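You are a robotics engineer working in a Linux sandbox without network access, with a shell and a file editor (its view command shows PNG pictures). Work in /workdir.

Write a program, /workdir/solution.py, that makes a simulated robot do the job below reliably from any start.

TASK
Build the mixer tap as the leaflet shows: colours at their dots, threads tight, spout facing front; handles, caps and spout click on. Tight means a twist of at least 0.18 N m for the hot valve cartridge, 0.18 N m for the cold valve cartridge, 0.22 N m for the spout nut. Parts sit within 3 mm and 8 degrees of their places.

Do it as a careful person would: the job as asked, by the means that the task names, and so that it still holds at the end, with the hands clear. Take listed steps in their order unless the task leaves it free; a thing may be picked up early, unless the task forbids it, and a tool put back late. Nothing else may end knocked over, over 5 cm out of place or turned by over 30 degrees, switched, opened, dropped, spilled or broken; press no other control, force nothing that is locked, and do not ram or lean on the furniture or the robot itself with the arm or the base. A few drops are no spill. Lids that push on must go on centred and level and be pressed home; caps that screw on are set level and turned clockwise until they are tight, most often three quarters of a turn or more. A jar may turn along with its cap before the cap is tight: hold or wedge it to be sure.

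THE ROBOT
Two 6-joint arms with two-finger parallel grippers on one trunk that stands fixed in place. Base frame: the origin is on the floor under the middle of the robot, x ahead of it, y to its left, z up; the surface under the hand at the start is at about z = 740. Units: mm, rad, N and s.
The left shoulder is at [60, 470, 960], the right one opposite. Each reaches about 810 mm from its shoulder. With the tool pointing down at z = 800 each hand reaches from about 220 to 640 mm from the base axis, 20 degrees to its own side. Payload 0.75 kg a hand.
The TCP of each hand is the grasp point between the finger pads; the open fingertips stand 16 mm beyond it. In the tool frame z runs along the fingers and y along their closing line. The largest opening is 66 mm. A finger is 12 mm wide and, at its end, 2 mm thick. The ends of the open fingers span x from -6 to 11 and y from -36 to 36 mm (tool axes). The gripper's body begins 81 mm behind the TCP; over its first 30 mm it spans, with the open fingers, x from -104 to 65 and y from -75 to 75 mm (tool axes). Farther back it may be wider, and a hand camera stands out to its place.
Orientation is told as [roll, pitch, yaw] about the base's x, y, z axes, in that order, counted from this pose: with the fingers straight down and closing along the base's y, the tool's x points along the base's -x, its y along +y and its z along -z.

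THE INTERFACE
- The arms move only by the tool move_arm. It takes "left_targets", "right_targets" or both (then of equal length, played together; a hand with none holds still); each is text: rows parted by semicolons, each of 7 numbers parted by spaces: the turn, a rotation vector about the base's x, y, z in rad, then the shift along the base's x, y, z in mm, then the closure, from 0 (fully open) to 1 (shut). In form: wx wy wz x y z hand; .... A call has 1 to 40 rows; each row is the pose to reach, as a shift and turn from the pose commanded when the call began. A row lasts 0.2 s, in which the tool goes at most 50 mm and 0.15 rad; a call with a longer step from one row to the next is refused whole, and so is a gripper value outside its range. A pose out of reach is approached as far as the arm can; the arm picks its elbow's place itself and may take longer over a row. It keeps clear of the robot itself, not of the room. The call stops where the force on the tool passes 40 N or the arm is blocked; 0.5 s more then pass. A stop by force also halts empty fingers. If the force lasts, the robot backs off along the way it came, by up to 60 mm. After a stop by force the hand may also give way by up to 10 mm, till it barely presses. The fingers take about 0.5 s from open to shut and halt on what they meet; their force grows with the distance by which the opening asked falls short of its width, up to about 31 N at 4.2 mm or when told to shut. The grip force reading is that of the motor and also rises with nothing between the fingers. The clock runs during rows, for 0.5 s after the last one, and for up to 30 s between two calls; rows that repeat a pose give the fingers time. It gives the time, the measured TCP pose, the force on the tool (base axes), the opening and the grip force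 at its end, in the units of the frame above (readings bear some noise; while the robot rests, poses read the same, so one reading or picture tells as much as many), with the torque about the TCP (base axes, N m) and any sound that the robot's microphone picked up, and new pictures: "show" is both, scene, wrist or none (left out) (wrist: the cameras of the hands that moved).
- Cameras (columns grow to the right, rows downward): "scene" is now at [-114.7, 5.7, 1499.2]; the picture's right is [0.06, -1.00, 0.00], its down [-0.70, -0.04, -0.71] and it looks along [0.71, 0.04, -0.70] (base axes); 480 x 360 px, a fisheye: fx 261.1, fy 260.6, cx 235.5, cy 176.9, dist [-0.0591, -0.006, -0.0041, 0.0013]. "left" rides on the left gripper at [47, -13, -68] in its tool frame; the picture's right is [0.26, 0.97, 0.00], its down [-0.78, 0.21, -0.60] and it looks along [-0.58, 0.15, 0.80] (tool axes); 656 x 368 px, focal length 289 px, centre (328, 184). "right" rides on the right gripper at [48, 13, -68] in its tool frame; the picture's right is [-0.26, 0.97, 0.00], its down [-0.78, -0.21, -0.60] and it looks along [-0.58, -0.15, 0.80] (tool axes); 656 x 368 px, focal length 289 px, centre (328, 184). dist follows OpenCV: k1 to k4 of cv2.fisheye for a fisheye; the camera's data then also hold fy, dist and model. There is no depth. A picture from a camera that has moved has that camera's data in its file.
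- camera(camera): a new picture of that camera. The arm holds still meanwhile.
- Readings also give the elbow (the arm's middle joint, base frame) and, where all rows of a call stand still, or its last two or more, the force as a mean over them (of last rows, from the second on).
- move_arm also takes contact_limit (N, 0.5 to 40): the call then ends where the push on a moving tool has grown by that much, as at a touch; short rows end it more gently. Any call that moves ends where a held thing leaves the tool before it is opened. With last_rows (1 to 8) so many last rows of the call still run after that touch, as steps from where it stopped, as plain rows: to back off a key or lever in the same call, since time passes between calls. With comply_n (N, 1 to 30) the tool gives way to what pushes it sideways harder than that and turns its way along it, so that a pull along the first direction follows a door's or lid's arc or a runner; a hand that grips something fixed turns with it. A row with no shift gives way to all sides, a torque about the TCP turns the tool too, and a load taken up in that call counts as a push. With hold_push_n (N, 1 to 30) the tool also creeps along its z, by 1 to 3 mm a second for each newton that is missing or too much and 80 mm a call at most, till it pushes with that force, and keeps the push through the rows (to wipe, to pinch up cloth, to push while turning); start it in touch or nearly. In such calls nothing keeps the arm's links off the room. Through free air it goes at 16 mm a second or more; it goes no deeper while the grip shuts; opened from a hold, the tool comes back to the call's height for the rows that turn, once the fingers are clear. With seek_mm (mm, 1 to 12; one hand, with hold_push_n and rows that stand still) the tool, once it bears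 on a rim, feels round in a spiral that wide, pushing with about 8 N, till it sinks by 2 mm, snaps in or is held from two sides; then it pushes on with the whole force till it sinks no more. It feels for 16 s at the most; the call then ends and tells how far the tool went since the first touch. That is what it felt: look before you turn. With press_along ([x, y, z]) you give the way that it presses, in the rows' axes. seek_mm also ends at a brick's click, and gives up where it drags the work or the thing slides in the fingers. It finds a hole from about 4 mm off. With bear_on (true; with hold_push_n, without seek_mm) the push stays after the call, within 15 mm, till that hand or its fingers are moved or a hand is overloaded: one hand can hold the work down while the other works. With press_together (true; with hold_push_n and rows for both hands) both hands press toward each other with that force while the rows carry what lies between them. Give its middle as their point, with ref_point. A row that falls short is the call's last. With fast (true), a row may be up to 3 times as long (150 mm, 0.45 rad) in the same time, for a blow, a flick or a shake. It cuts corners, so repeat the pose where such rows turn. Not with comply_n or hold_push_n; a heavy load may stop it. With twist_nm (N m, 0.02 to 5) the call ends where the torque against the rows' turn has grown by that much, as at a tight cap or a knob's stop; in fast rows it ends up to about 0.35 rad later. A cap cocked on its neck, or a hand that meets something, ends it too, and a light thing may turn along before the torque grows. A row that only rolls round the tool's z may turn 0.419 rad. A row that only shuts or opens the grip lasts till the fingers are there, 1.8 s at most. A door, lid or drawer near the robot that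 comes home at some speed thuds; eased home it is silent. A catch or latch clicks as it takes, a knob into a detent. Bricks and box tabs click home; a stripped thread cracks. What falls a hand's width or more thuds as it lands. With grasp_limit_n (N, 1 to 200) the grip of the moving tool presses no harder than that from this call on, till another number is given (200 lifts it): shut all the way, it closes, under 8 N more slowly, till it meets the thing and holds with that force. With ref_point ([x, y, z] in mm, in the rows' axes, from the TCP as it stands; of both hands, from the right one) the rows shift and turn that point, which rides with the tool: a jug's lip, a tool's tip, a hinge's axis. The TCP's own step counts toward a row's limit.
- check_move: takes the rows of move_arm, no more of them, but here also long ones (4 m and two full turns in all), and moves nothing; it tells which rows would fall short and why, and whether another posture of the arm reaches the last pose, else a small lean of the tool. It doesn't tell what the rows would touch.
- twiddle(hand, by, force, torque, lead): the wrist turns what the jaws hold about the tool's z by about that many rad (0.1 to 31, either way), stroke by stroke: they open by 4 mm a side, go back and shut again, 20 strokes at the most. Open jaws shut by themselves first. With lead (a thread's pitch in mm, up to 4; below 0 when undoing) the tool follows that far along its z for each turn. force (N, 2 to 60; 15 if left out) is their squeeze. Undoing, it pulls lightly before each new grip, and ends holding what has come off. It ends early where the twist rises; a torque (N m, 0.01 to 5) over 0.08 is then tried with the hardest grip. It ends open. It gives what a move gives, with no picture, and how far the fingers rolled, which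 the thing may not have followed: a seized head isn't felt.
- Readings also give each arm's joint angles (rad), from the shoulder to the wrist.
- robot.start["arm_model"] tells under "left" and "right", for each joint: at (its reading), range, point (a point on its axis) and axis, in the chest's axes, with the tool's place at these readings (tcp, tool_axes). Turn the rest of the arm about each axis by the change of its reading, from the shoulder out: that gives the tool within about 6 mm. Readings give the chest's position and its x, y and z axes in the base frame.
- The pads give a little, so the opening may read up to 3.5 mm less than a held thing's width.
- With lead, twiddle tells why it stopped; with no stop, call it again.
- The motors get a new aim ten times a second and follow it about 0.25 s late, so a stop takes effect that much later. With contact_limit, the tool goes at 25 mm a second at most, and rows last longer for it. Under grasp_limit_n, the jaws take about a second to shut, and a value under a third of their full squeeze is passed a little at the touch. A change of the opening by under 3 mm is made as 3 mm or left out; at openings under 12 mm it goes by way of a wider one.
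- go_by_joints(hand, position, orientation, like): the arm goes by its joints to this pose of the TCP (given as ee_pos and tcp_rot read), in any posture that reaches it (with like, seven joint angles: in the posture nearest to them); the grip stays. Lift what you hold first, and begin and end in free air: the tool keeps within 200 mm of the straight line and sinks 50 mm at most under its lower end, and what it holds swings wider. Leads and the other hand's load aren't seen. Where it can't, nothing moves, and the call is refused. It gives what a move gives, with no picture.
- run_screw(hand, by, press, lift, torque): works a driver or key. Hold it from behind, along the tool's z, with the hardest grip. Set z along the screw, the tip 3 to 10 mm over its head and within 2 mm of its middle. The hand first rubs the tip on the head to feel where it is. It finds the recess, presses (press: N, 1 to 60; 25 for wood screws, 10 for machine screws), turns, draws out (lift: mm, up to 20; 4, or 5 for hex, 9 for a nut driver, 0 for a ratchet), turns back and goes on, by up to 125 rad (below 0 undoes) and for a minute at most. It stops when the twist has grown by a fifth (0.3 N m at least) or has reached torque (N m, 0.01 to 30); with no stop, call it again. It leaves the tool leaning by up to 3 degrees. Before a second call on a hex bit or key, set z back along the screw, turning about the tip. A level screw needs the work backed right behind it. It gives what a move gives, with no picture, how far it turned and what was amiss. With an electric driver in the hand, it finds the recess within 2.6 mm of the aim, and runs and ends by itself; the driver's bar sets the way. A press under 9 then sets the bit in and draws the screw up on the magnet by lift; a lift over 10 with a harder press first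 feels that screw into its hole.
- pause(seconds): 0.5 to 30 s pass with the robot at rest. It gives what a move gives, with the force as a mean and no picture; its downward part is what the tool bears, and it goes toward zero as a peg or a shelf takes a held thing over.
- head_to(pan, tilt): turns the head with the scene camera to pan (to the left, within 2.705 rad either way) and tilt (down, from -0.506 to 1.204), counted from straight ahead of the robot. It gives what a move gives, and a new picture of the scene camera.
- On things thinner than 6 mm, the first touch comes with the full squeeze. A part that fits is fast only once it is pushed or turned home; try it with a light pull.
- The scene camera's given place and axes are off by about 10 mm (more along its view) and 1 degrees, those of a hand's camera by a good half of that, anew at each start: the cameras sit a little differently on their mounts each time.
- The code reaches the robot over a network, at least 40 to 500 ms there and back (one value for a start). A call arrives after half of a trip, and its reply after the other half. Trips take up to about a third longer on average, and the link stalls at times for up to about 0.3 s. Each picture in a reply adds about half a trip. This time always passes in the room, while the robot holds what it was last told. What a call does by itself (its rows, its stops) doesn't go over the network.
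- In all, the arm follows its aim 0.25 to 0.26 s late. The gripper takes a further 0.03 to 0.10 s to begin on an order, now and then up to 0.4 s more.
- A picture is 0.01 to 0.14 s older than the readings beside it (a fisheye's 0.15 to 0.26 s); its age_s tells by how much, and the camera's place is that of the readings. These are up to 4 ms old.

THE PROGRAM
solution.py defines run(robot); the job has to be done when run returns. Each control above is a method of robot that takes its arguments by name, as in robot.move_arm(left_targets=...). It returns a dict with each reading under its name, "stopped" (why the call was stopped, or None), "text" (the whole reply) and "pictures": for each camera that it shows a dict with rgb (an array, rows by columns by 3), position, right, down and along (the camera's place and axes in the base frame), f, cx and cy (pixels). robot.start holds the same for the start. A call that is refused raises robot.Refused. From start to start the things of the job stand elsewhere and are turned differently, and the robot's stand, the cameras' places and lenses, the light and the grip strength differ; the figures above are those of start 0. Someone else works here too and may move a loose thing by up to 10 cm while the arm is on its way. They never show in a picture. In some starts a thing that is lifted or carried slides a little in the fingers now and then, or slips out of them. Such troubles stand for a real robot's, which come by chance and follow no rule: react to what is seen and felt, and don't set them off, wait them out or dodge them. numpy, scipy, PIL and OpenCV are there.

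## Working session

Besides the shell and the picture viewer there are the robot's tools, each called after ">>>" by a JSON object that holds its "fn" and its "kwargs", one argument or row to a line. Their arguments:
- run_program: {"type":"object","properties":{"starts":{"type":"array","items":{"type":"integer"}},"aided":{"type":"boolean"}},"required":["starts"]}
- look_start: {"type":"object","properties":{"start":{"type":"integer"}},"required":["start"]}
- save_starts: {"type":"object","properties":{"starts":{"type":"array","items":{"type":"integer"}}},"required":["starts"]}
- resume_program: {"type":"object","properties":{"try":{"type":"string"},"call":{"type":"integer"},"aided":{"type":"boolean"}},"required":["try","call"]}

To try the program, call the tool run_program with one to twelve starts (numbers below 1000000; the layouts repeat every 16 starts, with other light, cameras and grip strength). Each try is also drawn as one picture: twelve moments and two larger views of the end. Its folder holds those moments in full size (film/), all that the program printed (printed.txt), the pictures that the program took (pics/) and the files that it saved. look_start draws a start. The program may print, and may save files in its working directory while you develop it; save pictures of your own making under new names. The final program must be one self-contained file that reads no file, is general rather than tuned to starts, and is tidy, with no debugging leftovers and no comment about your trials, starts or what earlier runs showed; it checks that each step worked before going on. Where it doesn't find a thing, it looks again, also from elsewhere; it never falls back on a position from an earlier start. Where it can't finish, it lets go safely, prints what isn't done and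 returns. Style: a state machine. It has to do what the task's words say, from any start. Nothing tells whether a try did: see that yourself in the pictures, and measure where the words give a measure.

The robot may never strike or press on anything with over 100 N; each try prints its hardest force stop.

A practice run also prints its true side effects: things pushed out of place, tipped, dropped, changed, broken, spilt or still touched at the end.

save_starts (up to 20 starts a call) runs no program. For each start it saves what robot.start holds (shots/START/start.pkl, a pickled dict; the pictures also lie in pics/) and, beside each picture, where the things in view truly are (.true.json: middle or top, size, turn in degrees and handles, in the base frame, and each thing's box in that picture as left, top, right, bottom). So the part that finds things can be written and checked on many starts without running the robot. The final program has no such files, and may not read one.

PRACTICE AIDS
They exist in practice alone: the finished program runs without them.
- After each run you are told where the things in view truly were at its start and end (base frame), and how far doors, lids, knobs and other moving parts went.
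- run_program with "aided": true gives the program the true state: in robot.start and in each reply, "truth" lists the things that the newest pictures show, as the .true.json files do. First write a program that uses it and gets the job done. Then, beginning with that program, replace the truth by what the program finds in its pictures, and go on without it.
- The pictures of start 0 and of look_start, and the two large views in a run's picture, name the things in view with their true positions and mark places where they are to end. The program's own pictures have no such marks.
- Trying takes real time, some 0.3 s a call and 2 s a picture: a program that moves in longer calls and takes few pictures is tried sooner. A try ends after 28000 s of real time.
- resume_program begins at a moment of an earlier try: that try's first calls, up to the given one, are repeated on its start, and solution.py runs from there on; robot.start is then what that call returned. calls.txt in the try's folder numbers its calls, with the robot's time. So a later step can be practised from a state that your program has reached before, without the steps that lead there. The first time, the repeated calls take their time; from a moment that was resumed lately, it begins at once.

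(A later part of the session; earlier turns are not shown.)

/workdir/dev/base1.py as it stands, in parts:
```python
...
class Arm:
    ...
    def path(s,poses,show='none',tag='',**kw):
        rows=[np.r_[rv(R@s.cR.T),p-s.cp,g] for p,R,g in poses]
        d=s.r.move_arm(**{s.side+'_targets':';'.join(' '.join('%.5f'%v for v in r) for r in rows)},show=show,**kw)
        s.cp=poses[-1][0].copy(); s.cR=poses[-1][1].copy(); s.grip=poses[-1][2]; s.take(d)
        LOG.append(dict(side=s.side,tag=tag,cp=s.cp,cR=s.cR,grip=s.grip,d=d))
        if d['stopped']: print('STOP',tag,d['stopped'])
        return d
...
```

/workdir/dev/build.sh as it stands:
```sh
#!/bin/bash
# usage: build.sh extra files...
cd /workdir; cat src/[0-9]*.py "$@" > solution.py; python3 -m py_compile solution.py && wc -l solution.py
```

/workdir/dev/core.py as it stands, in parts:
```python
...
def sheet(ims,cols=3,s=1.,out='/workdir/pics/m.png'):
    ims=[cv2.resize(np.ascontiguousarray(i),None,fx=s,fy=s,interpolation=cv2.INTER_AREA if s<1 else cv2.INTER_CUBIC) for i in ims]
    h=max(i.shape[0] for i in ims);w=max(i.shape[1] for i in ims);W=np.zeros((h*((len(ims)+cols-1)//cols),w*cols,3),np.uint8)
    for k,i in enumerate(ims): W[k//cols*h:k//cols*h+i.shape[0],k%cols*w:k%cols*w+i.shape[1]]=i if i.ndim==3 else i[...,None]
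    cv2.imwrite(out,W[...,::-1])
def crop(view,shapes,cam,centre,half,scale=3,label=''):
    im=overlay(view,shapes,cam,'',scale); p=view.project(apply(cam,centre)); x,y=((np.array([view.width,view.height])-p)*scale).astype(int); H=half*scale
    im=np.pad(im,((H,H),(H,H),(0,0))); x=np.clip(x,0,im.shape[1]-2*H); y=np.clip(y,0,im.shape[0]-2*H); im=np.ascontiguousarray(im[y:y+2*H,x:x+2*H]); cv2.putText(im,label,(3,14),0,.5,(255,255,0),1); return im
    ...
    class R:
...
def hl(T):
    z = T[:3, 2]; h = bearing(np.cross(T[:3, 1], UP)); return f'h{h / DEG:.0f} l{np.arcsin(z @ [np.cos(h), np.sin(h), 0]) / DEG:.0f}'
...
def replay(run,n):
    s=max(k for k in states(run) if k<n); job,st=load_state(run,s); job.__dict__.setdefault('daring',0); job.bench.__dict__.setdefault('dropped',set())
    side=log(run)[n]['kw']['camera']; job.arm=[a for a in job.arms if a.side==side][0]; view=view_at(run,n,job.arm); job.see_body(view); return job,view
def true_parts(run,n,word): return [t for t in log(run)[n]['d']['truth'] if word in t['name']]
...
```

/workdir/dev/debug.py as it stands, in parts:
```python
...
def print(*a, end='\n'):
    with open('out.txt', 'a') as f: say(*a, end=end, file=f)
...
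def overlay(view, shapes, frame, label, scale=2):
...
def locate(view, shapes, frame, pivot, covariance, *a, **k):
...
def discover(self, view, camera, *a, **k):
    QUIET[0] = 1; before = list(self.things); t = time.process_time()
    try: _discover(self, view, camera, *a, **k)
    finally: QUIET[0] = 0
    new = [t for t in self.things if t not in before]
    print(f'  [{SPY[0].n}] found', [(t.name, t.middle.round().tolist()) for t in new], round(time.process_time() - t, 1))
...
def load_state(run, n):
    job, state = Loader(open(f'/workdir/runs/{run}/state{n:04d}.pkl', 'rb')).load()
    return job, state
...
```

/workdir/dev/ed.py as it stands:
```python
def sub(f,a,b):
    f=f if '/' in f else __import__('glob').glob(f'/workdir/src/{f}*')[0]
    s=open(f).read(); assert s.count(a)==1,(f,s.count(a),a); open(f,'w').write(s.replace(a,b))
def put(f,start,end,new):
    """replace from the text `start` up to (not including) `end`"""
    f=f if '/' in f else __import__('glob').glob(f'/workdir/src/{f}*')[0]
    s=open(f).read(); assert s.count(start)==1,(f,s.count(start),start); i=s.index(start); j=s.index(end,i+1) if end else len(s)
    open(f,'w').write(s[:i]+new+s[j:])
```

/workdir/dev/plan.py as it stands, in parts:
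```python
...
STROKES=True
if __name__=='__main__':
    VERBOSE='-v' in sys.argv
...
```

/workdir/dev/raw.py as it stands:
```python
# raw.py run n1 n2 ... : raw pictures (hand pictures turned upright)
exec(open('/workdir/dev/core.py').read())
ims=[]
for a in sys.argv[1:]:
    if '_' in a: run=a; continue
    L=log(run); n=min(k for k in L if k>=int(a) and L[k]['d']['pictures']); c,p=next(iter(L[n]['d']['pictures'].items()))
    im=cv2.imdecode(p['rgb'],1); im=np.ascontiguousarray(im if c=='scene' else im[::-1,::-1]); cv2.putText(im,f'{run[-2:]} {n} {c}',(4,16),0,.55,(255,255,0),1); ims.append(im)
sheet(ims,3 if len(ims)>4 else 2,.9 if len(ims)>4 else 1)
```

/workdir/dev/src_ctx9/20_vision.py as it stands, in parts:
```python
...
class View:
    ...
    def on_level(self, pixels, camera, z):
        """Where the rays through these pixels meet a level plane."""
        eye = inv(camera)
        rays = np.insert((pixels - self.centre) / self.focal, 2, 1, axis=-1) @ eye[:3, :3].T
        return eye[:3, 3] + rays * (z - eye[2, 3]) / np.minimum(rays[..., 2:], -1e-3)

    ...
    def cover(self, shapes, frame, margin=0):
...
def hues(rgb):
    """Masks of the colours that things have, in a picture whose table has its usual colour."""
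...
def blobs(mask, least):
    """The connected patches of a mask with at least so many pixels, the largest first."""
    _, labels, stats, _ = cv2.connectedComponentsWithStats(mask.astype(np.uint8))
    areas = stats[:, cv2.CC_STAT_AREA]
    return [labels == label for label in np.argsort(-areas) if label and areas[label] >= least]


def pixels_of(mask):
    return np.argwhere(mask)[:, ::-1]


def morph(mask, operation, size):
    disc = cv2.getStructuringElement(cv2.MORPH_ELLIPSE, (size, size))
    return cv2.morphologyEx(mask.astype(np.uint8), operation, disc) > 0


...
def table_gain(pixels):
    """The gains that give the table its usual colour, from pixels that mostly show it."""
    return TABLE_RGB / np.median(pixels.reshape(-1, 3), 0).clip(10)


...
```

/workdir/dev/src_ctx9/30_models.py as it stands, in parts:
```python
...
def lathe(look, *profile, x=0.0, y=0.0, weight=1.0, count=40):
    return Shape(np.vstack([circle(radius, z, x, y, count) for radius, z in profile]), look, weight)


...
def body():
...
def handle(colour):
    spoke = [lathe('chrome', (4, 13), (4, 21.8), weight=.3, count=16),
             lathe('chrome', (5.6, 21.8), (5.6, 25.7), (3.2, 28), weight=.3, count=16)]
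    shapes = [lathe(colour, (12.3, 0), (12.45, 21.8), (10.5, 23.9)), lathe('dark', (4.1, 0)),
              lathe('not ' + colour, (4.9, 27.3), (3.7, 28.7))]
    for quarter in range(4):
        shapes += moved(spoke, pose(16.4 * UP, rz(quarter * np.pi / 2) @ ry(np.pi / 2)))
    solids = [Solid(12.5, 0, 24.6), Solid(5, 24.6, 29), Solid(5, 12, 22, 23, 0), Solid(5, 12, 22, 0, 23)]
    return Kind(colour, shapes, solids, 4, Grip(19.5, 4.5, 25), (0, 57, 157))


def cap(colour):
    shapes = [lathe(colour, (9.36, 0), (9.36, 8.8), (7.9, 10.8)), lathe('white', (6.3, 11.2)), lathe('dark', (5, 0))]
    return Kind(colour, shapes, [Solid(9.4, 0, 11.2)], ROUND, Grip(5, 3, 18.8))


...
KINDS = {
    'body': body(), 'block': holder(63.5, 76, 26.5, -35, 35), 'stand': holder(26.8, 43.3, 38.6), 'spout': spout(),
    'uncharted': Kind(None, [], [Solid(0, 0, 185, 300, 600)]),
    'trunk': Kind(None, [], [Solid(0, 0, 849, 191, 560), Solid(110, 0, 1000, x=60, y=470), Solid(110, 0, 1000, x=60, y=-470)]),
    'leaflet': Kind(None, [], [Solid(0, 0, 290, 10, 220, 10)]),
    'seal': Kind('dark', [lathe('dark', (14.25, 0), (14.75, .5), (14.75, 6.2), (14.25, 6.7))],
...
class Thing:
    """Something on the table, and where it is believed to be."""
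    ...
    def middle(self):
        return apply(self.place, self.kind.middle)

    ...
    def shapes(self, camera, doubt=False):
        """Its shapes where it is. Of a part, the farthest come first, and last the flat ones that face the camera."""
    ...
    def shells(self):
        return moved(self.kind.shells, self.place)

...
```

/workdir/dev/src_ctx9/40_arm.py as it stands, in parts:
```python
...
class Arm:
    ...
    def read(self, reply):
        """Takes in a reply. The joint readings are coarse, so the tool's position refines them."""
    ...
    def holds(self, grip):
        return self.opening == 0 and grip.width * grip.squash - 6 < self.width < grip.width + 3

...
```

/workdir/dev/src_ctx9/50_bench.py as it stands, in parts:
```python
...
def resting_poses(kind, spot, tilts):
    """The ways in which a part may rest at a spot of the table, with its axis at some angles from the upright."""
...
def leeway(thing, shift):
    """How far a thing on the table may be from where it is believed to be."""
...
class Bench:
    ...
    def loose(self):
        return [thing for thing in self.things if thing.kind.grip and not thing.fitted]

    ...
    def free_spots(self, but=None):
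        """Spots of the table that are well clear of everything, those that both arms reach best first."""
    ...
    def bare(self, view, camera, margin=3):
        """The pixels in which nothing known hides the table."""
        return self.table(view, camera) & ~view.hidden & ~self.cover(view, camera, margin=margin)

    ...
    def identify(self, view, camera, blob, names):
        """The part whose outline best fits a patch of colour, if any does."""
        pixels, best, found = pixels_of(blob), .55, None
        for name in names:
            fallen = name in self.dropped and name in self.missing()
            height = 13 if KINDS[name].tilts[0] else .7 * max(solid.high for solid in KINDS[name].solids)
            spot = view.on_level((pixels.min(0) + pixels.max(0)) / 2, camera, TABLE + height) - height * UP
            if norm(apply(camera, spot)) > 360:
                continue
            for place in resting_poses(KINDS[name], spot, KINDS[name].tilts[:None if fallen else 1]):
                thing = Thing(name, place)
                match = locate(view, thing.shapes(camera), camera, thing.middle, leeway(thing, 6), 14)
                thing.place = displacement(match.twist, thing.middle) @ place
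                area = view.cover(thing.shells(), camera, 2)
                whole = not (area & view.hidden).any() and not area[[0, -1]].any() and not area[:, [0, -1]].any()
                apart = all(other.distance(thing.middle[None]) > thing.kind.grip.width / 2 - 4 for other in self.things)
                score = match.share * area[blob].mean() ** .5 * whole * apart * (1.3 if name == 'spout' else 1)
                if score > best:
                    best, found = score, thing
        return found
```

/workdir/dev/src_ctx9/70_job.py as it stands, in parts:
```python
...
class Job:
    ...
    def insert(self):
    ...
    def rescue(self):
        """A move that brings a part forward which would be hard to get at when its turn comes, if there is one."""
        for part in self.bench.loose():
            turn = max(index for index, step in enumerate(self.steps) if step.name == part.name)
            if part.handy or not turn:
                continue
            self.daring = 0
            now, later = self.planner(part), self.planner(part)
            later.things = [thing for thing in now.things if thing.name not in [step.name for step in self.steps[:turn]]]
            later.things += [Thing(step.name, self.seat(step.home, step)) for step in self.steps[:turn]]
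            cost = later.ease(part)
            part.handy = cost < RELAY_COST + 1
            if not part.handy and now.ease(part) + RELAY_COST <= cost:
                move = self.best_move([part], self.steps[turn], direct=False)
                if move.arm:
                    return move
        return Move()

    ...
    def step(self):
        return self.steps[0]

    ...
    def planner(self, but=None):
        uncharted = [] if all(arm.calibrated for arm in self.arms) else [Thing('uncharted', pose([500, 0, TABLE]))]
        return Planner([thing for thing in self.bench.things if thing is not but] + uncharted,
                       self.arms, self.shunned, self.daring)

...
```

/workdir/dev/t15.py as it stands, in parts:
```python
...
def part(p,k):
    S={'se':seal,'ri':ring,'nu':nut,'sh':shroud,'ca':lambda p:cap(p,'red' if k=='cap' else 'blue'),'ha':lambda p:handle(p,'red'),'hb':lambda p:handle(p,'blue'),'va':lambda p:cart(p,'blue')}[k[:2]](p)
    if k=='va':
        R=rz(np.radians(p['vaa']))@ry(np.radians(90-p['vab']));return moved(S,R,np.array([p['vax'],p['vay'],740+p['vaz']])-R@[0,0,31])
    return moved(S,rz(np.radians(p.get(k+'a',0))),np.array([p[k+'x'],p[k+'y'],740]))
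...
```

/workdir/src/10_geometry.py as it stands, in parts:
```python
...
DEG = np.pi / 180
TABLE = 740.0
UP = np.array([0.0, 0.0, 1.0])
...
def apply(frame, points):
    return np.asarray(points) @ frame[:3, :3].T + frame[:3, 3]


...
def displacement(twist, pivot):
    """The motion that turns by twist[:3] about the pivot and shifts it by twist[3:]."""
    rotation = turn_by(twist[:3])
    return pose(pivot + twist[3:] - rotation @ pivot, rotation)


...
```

View /workdir/pics/m.png

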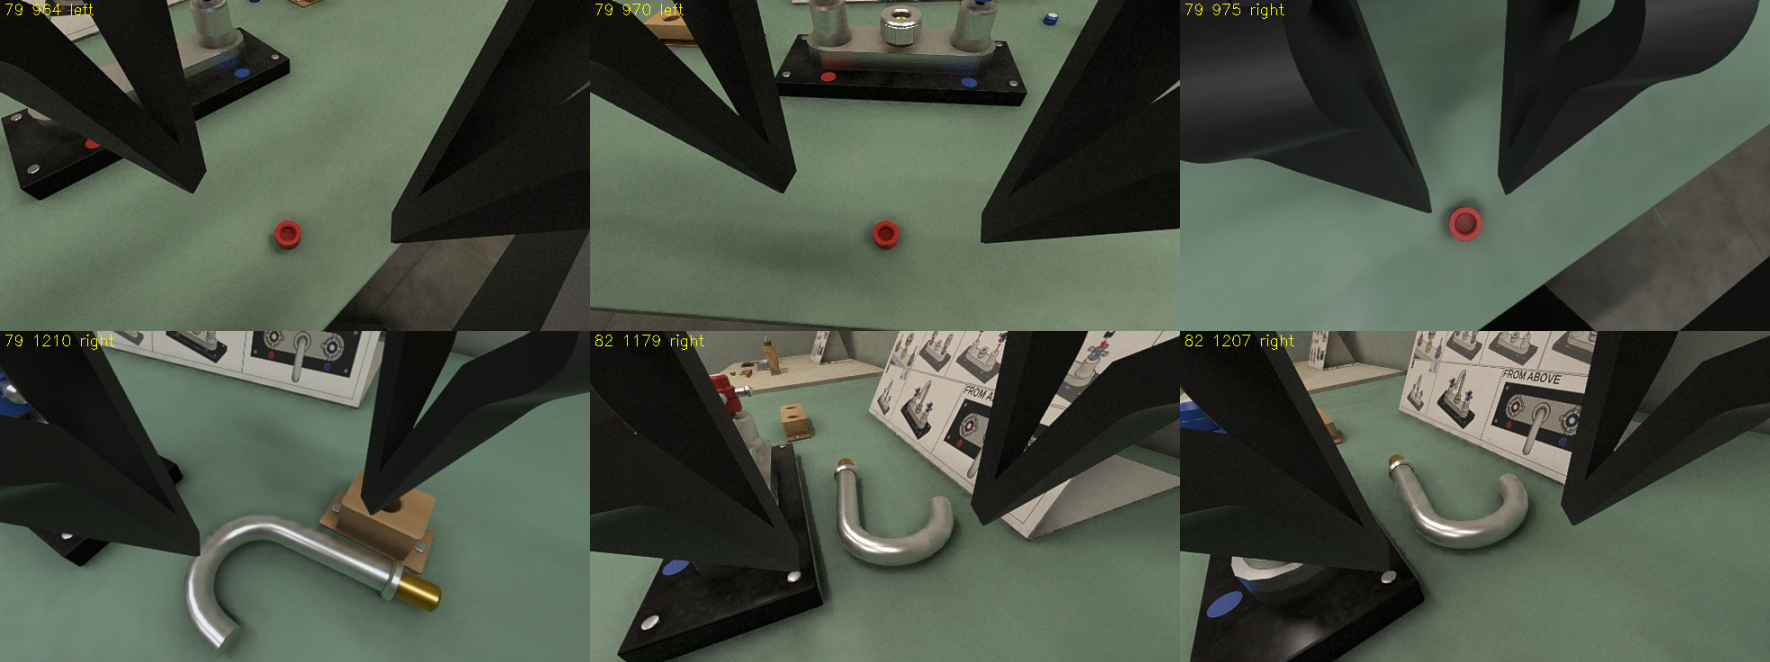

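```bash
cd /workdir; cat > /tmp/a.py <<'E'
exec(open('/workdir/dev/core.py').read())
for run,n in ('061_start83',796),('061_start82',1179),('061_start77',525):
    job,st=load_state(run,n); part=[t for t in job.bench.loose() if t.name==job.step.name][0]
    print(run,st,part.middle.round(),'tilt',round(np.arccos(part.place[2,2])/DEG), 'body',job.bench.body.place[:3,3].round())
    for daring in 0,4:
        job.daring=daring; P=job.planner(part); H=P.holds(part,4)
        print(' daring',daring,len(H),[(s[0].side,s[1],s[2],round(c.cost,1),hl(c.tool)) for s,c in H[:6]])
    print(' spots',[s[:2].tolist() for s in job.bench.free_spots(part)])
E
python3 /tmp/a.py; python3 dev/raw.py 061_start83 782 796 061_start78 432 436 061_start85 507 512
```

```text
061_start83 choose [642. 117. 761.] tilt 55 body [514.  44. 740.]
 daring 0 0 []
 daring 4 0 []
 spots [[300.0, 0.0], [380.0, 0.0], [340.0, -60.0], [340.0, 60.0]]
061_start82 choose [577.  -0. 752.] tilt 88 body [491.  56. 740.]
 daring 0 0 []
 daring 4 0 []
 spots [[280.0, 0.0], [360.0, 0.0], [320.0, 60.0], [320.0, -60.0]]
061_start77 choose [693.  64. 744.] tilt 0 body [540.  -1. 740.]
 daring 0 0 []
 daring 4 0 []
 spots [[320.0, 0.0], [400.0, 0.0], [320.0, 180.0], [340.0, -200.0]]
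```

View /workdir/pics/m.png

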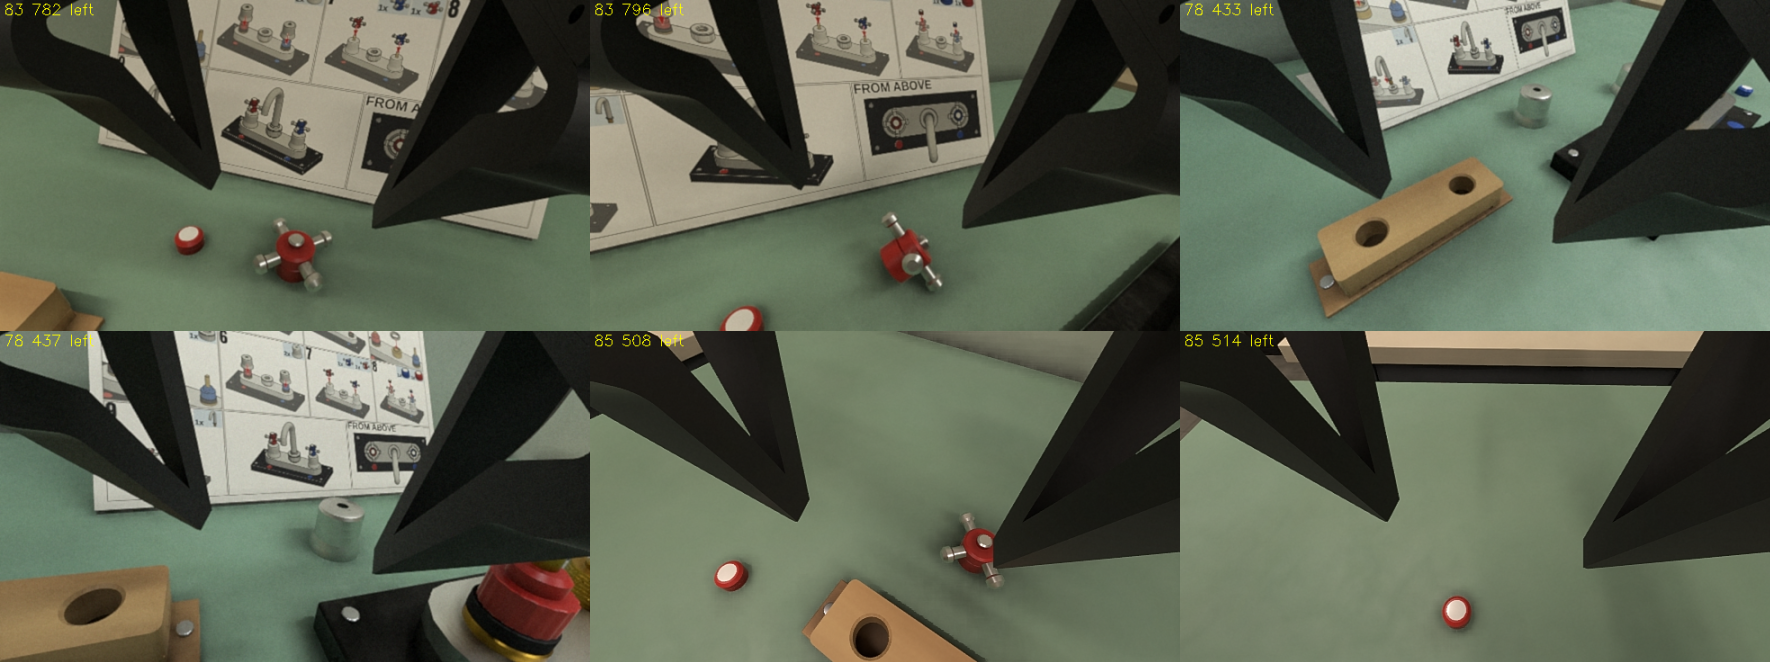

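```bash
cd /workdir; cat > dev/hyp.py <<'E'
exec(open('/workdir/dev/core.py').read())
def hyps(run,n,name,top=5):
    job,view=replay(run,n); cam=job.arm.camera; b=job.bench
    b.things=[t for t in b.things if t.name!=name or t.fitted]
    free=b.bare(view,cam,5); masks=hues(view.rgb*table_gain(view.rgb[free])); K=KINDS[name]; ims=[]
    for blob in blobs(morph(masks[K.hue]&free,cv2.MORPH_CLOSE,5),40)[:1]:
        pixels=pixels_of(blob); height=13 if K.tilts[0] else .7*max(s.high for s in K.solids)
        spot=view.on_level((pixels.min(0)+pixels.max(0))/2,cam,TABLE+height)-height*UP; R=[]
        for place in resting_poses(K,spot,K.tilts):
            t=Thing(name,place); m=locate(view,t.shapes(cam),cam,t.middle,leeway(t,6),14); t.place=displacement(m.twist,t.middle)@place
            area=view.cover(t.shells(),cam,2); R.append((m.share*area[blob].mean()**.5,m.share,m.count,area[blob].mean(),np.arccos(t.place[2,2].clip(-1,1))/DEG,t))
        R.sort(key=lambda r:-r[0]); show=R[:top-2]+[r for r in R if r[4]<5 or r[4]>175][:2]
        for r in show: ims.append(cv2.resize(crop(view,r[5].shapes(cam),cam,r[5].middle,int(K.extent*2.0*view.focal/apply(cam,r[5].middle)[2]),6),(250,250))); cv2.putText(ims[-1],f'{r[0]:.2f} s{r[1]:.2f} c{r[2]:.0f} a{r[3]:.2f} t{r[4]:.0f}',(2,14),0,.5,(255,255,0),1)
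    print(run,n,true_parts(run,n,name.split()[-1])[:2]); return ims+[np.zeros((250,250,3),np.uint8)]*(top-len(ims))
if __name__=='__main__':
    sheet(sum([hyps('061_start79',n,'red cap') for n in (915,941,970)],[]),5)
E
python3 dev/hyp.py | cut -c1-200
```

```text
061_start79 915 [{'name': 'hot index cap', 'centre': [606.0, 209.0, 746.0], 'size': [19.0, 19.0, 11.0], 'yaw': 178.0, 'tilt': 180, 'foot_top_z': [740.0, 751.0]}, {'name': 'cold index cap', 'centre': [
061_start79 941 [{'name': 'hot index cap', 'centre': [351.0, 3.0, 749.0], 'size': [19.0, 19.0, 11.0], 'yaw': -5.0, 'tilt': 90, 'foot_top_z': [736.0, 763.0]}, {'name': 'cold index cap', 'centre': [637.
061_start79 970 [{'name': 'hot index cap', 'centre': [278.0, 2.0, 746.0], 'size': [19.0, 19.0, 11.0], 'yaw': 107.0, 'tilt': 180, 'foot_top_z': [740.0, 751.0]}, {'name': 'cold index cap', 'centre': [63
```

View /workdir/pics/m.png

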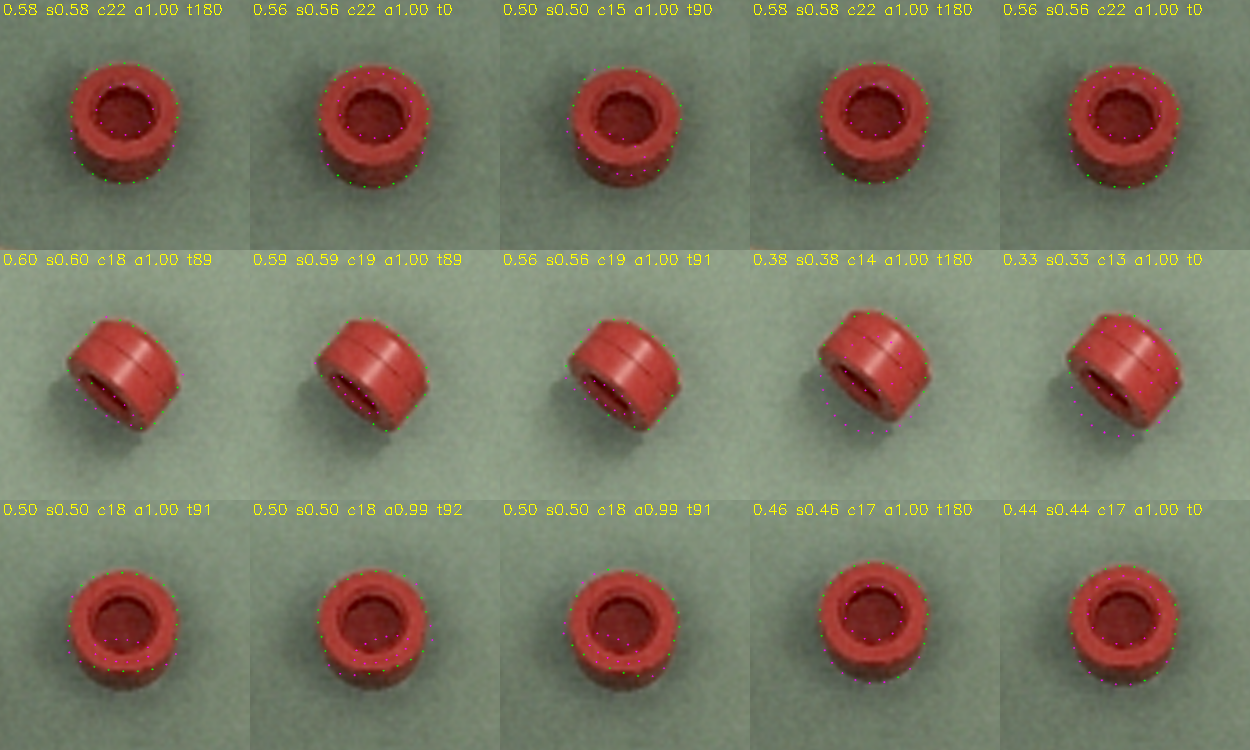

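```bash
cd /workdir; python3 - <<'E'
import sys; sys.path.insert(0,'dev')
from ed import *
sub('30',"lathe('dark', (4.1, 0))","lathe('hole', (4.1, 0))")
sub('30',"lathe('dark', (5, 0))","lathe('hole', (5, 0))")
sub('70',"turn = max(index for index, step in enumerate(self.steps) if step.name == part.name)","turn = max(index * (step.name == part.name) for index, step in enumerate(self.steps))")
sub('50',"""                whole = not (area & view.hidden).any() and not area[[0, -1]].any() and not area[:, [0, -1]].any()
""","""                whole = unseen[area].sum() <= .15 * area.sum() * (name == 'spout')
""")
sub('50',"""        pixels, best, found = pixels_of(blob), .55, None
""","""        pixels, best, found = pixels_of(blob), .55, None
        unseen = np.pad(view.hidden[1:-1, 1:-1], 1, constant_values=True)
""")
E
python3 dev/hyp.py | cut -c1-20; cat > /tmp/a.py <<'E'
exec(open('/workdir/dev/core.py').read())
run='061_start79'
for n in 1210,1222,1224,1228,1235,1237,1240:
    job,view=replay(run,n); b=job.bench; before=list(b.things); t=time.time(); b.discover(view,job.arm.camera)
    print(n,[(t.name,t.middle.round().tolist()) for t in b.things if t not in before],round(time.time()-t,1))
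E
python3 /tmp/a.py
```

```text
061_start79 915 [{'n
061_start79 941 [{'n
061_start79 970 [{'n
1210 [] 0.0
1222 [] 1.6
1224 [('red cap', [366.0, 28.0, 746.0])] 1.6
1228 [] 0.0
1235 [] 1.7
1237 [] 0.0
1240 [('red cap', [366.0, 29.0, 746.0])] 1.8
```

View /workdir/pics/m.png

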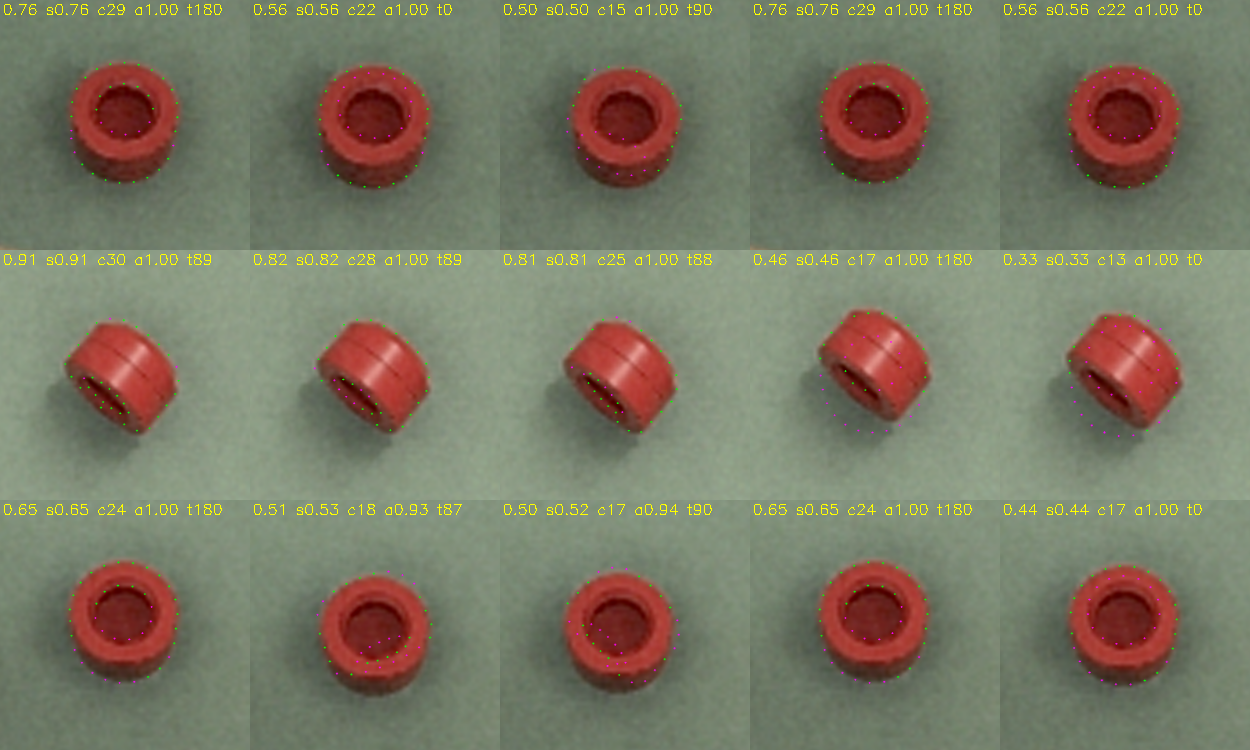

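```bash
cd /workdir; cat > /tmp/a.py <<'E'
exec(open('/workdir/dev/core.py').read())
run='061_start79'; ims=[]
for n in 1210,1222,1228,1235,1240:
    job,view=replay(run,n); b=job.bench; b.dropped.add('spout'); before=list(b.things); t=time.time(); b.discover(view,job.arm.camera)
    new=[t for t in b.things if t not in before]
    print(n,[(t.name,t.middle.round().tolist()) for t in new],round(time.time()-t,1))
    ims.append(overlay(view,sum([t.shapes(job.arm.camera) for t in new],[]),job.arm.camera,str(n),1))
sheet(ims,3,.8)
E
python3 /tmp/a.py
```

```text
1210 [] 3.3
1222 [] 10.8
1228 [('spout', [545.0, -272.0, 752.0])] 3.6
1235 [] 7.5
1240 [('red cap', [366.0, 29.0, 746.0])] 10.4
```

View /workdir/pics/m.png

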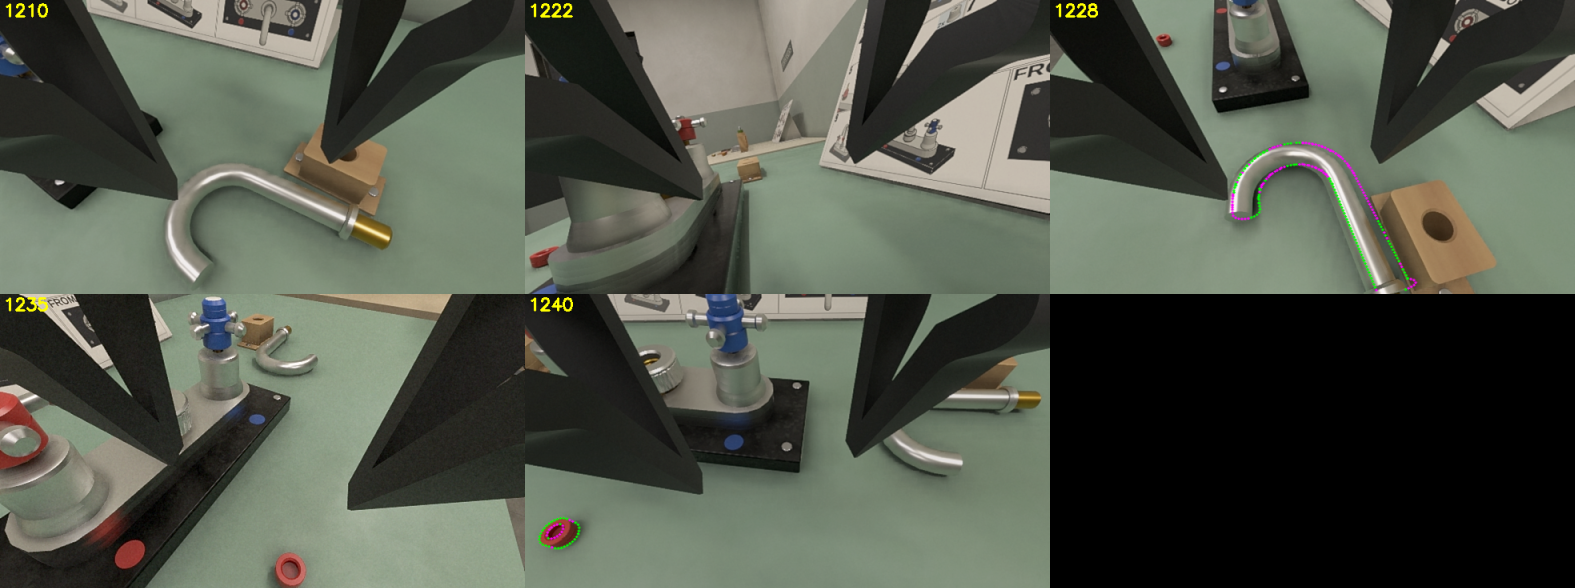

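```bash
cd /workdir; cat > /tmp/a.py <<'E'
exec(open('/workdir/dev/core.py').read())
ims=[]
for run,n in ('061_start79',1210),('061_start79',1228),('061_start82',1207):
    job,view=replay(run,n); cam=job.arm.camera; b=job.bench; name='spout'
    free=b.bare(view,cam,5); masks=hues(view.rgb*table_gain(view.rgb[free])); K=KINDS[name]
    blob=blobs(morph(masks[K.hue]&free,cv2.MORPH_CLOSE,5),40)[0]; pixels=pixels_of(blob)
    spot=view.on_level((pixels.min(0)+pixels.max(0))/2,cam,TABLE+13)-13*UP; R=[]
    for place in resting_poses(K,spot,K.tilts):
        t=Thing(name,place); m=locate(view,t.shapes(cam),cam,t.middle,leeway(t,6),14); t.place=displacement(m.twist,t.middle)@place
        area=view.cover(t.shells(),cam,2); R.append((m.share*area[blob].mean()**.5,m.share,m.count,area[blob].mean(),t))
    R.sort(key=lambda r:-r[0])
    im=(view.rgb.clip(0,255)).astype(np.uint8); im[blob]=(255,0,0); ims.append(im[::-1,::-1])
    for r in R[:2]: ims.append(overlay(view,r[4].shapes(cam),cam,f'{r[0]:.2f} s{r[1]:.2f} c{r[2]:.0f} a{r[3]:.2f}',1))
sheet(ims,3,.8)
E
python3 /tmp/a.py
```

```text
(no output)
```

View /workdir/pics/m.png

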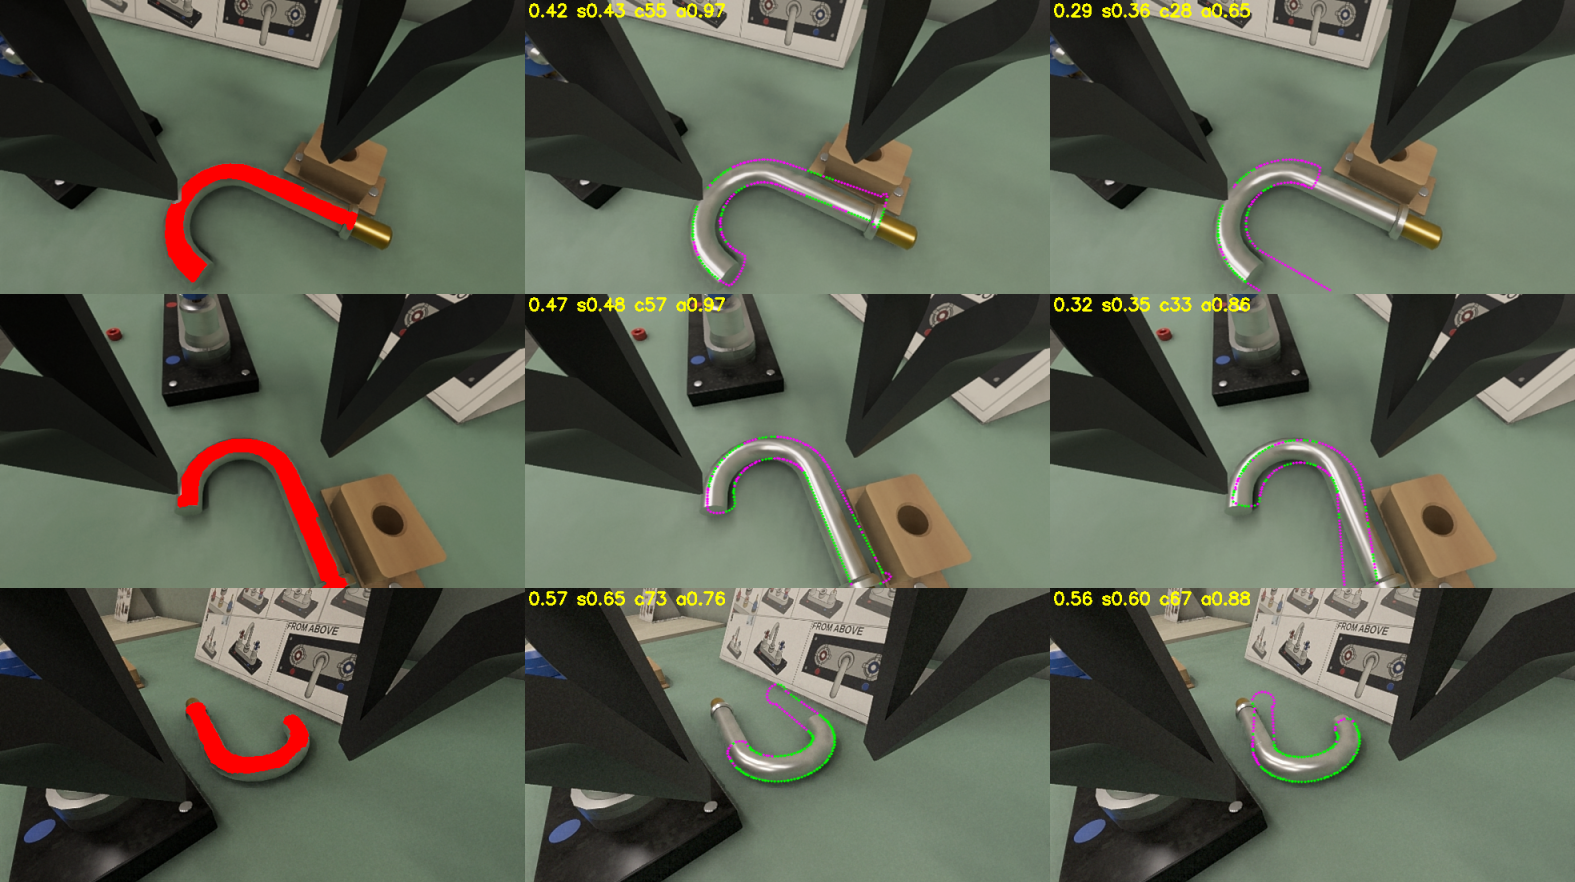

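```bash
cd /workdir; ls; ls dev; wc -l src/*.py; diff -r src dev/src_ctx9; cat dev/final.py; cat dev/b.sh
```

```text
__pycache__
dev
list_truth.py
pics
runs
shots
solution.py
src
start0
b.sh
ba1.pkl
ba2.pkl
ba3.pkl
base0.py
base1.py
brief.sh
build.sh
calls.py
cmd.py
core.py
debug.py
dv.py
e1.py
e2.py
e3.py
e4.py
e5.py
e6.py
ed.py
ends.py
extra.py
f.sh
final.py
harvest.py
hyp.py
init4.pkl
kin.py
lags.pkl
lg.py
lo.sh
main.py
mod0.py
mont.py
plan.py
raw.py
rings.pkl
sam35.pkl
sam39.pkl
sh.py
slips.py
sp.pkl
src_ctx1
src_ctx2
src_ctx3
src_ctx4
src_ctx5
src_ctx6
src_ctx7
src_ctx8
src_ctx9
sum.sh
t1.py
t10.py
t11.py
t12.py
t13.py
t14.py
t15.py
t16.py
t17.py
t2.py
t20.py
t21.py
t22.py
t23.py
t3.py
t30.py
t31.py
t32.py
t33.py
t34.py
t35.py
t4.py
t40.py
t41.py
t42.py
t43.py
t44.py
t45.py
t46.py
t47.py
t48.py
t49.py
t5.py
t50.py
t51.py
t52.py
t53.py
t54.py
t55.py
t56.py
t57.py
t6.py
t60.py
t61.py
t62.py
t63.py
t64.py
t65.py
t66.py
t67.py
t7.py
t70.py
t71.py
t72.py
t73.py
t74.py
t8.py
t80.py
t81.py
t82.py
t83.py
t84.py
t9.py
tight.py
tq.py
tr.py
vis.py
why.py
x_drop.py
x_drop2.py
x_tight.py
xlib.py
  137 src/10_geometry.py
  282 src/20_vision.py
  230 src/30_models.py
  287 src/40_arm.py
  188 src/50_bench.py
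  242 src/60_planner.py
  469 src/70_job.py
 1835 total
diff -r src/30_models.py dev/src_ctx9/30_models.py
96c96
<     shapes = [lathe(colour, (12.3, 0), (12.45, 21.8), (10.5, 23.9)), lathe('hole', (4.1, 0)),
---
>     shapes = [lathe(colour, (12.3, 0), (12.45, 21.8), (10.5, 23.9)), lathe('dark', (4.1, 0)),
105c105
<     shapes = [lathe(colour, (9.36, 0), (9.36, 8.8), (7.9, 10.8)), lathe('white', (6.3, 11.2)), lathe('hole', (5, 0))]
---
>     shapes = [lathe(colour, (9.36, 0), (9.36, 8.8), (7.9, 10.8)), lathe('white', (6.3, 11.2)), lathe('dark', (5, 0))]
diff -r src/50_bench.py dev/src_ctx9/50_bench.py
171d170
<         unseen = np.pad(view.hidden[1:-1, 1:-1], 1, constant_values=True)
183c182
<                 whole = unseen[area].sum() <= .15 * area.sum() * (name == 'spout')
---
>                 whole = not (area & view.hidden).any() and not area[[0, -1]].any() and not area[:, [0, -1]].any()
diff -r src/70_job.py dev/src_ctx9/70_job.py
300c300
<             turn = max(index * (step.name == part.name) for index, step in enumerate(self.steps))
---
>             turn = max(index for index, step in enumerate(self.steps) if step.name == part.name)
import glob, ast, re
parts=[open(f).read().strip('\n') for f in sorted(glob.glob('/workdir/src/[0-9]*.py'))]
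s='\n\n\n'.join(parts)+'\n'
open('/workdir/solution.py','w').write(s)
t=ast.parse(s)
names=set()
for n in ast.walk(t):
    if isinstance(n,(ast.FunctionDef,ast.ClassDef)): names.add(n.name)
    if isinstance(n,ast.Name) and isinstance(n.ctx,ast.Store): names.add(n.id)
    if isinstance(n,ast.Attribute) and isinstance(n.ctx,ast.Store): names.add(n.attr)
    if isinstance(n,ast.alias): names.add(n.asname or n.name)
print('used once:',[n for n in sorted(names) if len(re.findall(r'\b'+re.escape(n)+r'\b',s))<2])
print(len(s.splitlines()),'lines; longest',max(map(len,s.splitlines())), 'over 120:',sum(len(l)>120 for l in s.splitlines()))
#!/bin/bash
# usage: b.sh [run n] ; extra python in dev/extra.py
cd /workdir; if [ -n "$1" ]; then echo "RESUME = ('$1', $2)" > /tmp/res.py; else echo "RESUME = None" > /tmp/res.py; fi
touch dev/extra.py; dev/build.sh dev/debug.py /tmp/res.py dev/main.py dev/extra.py
```

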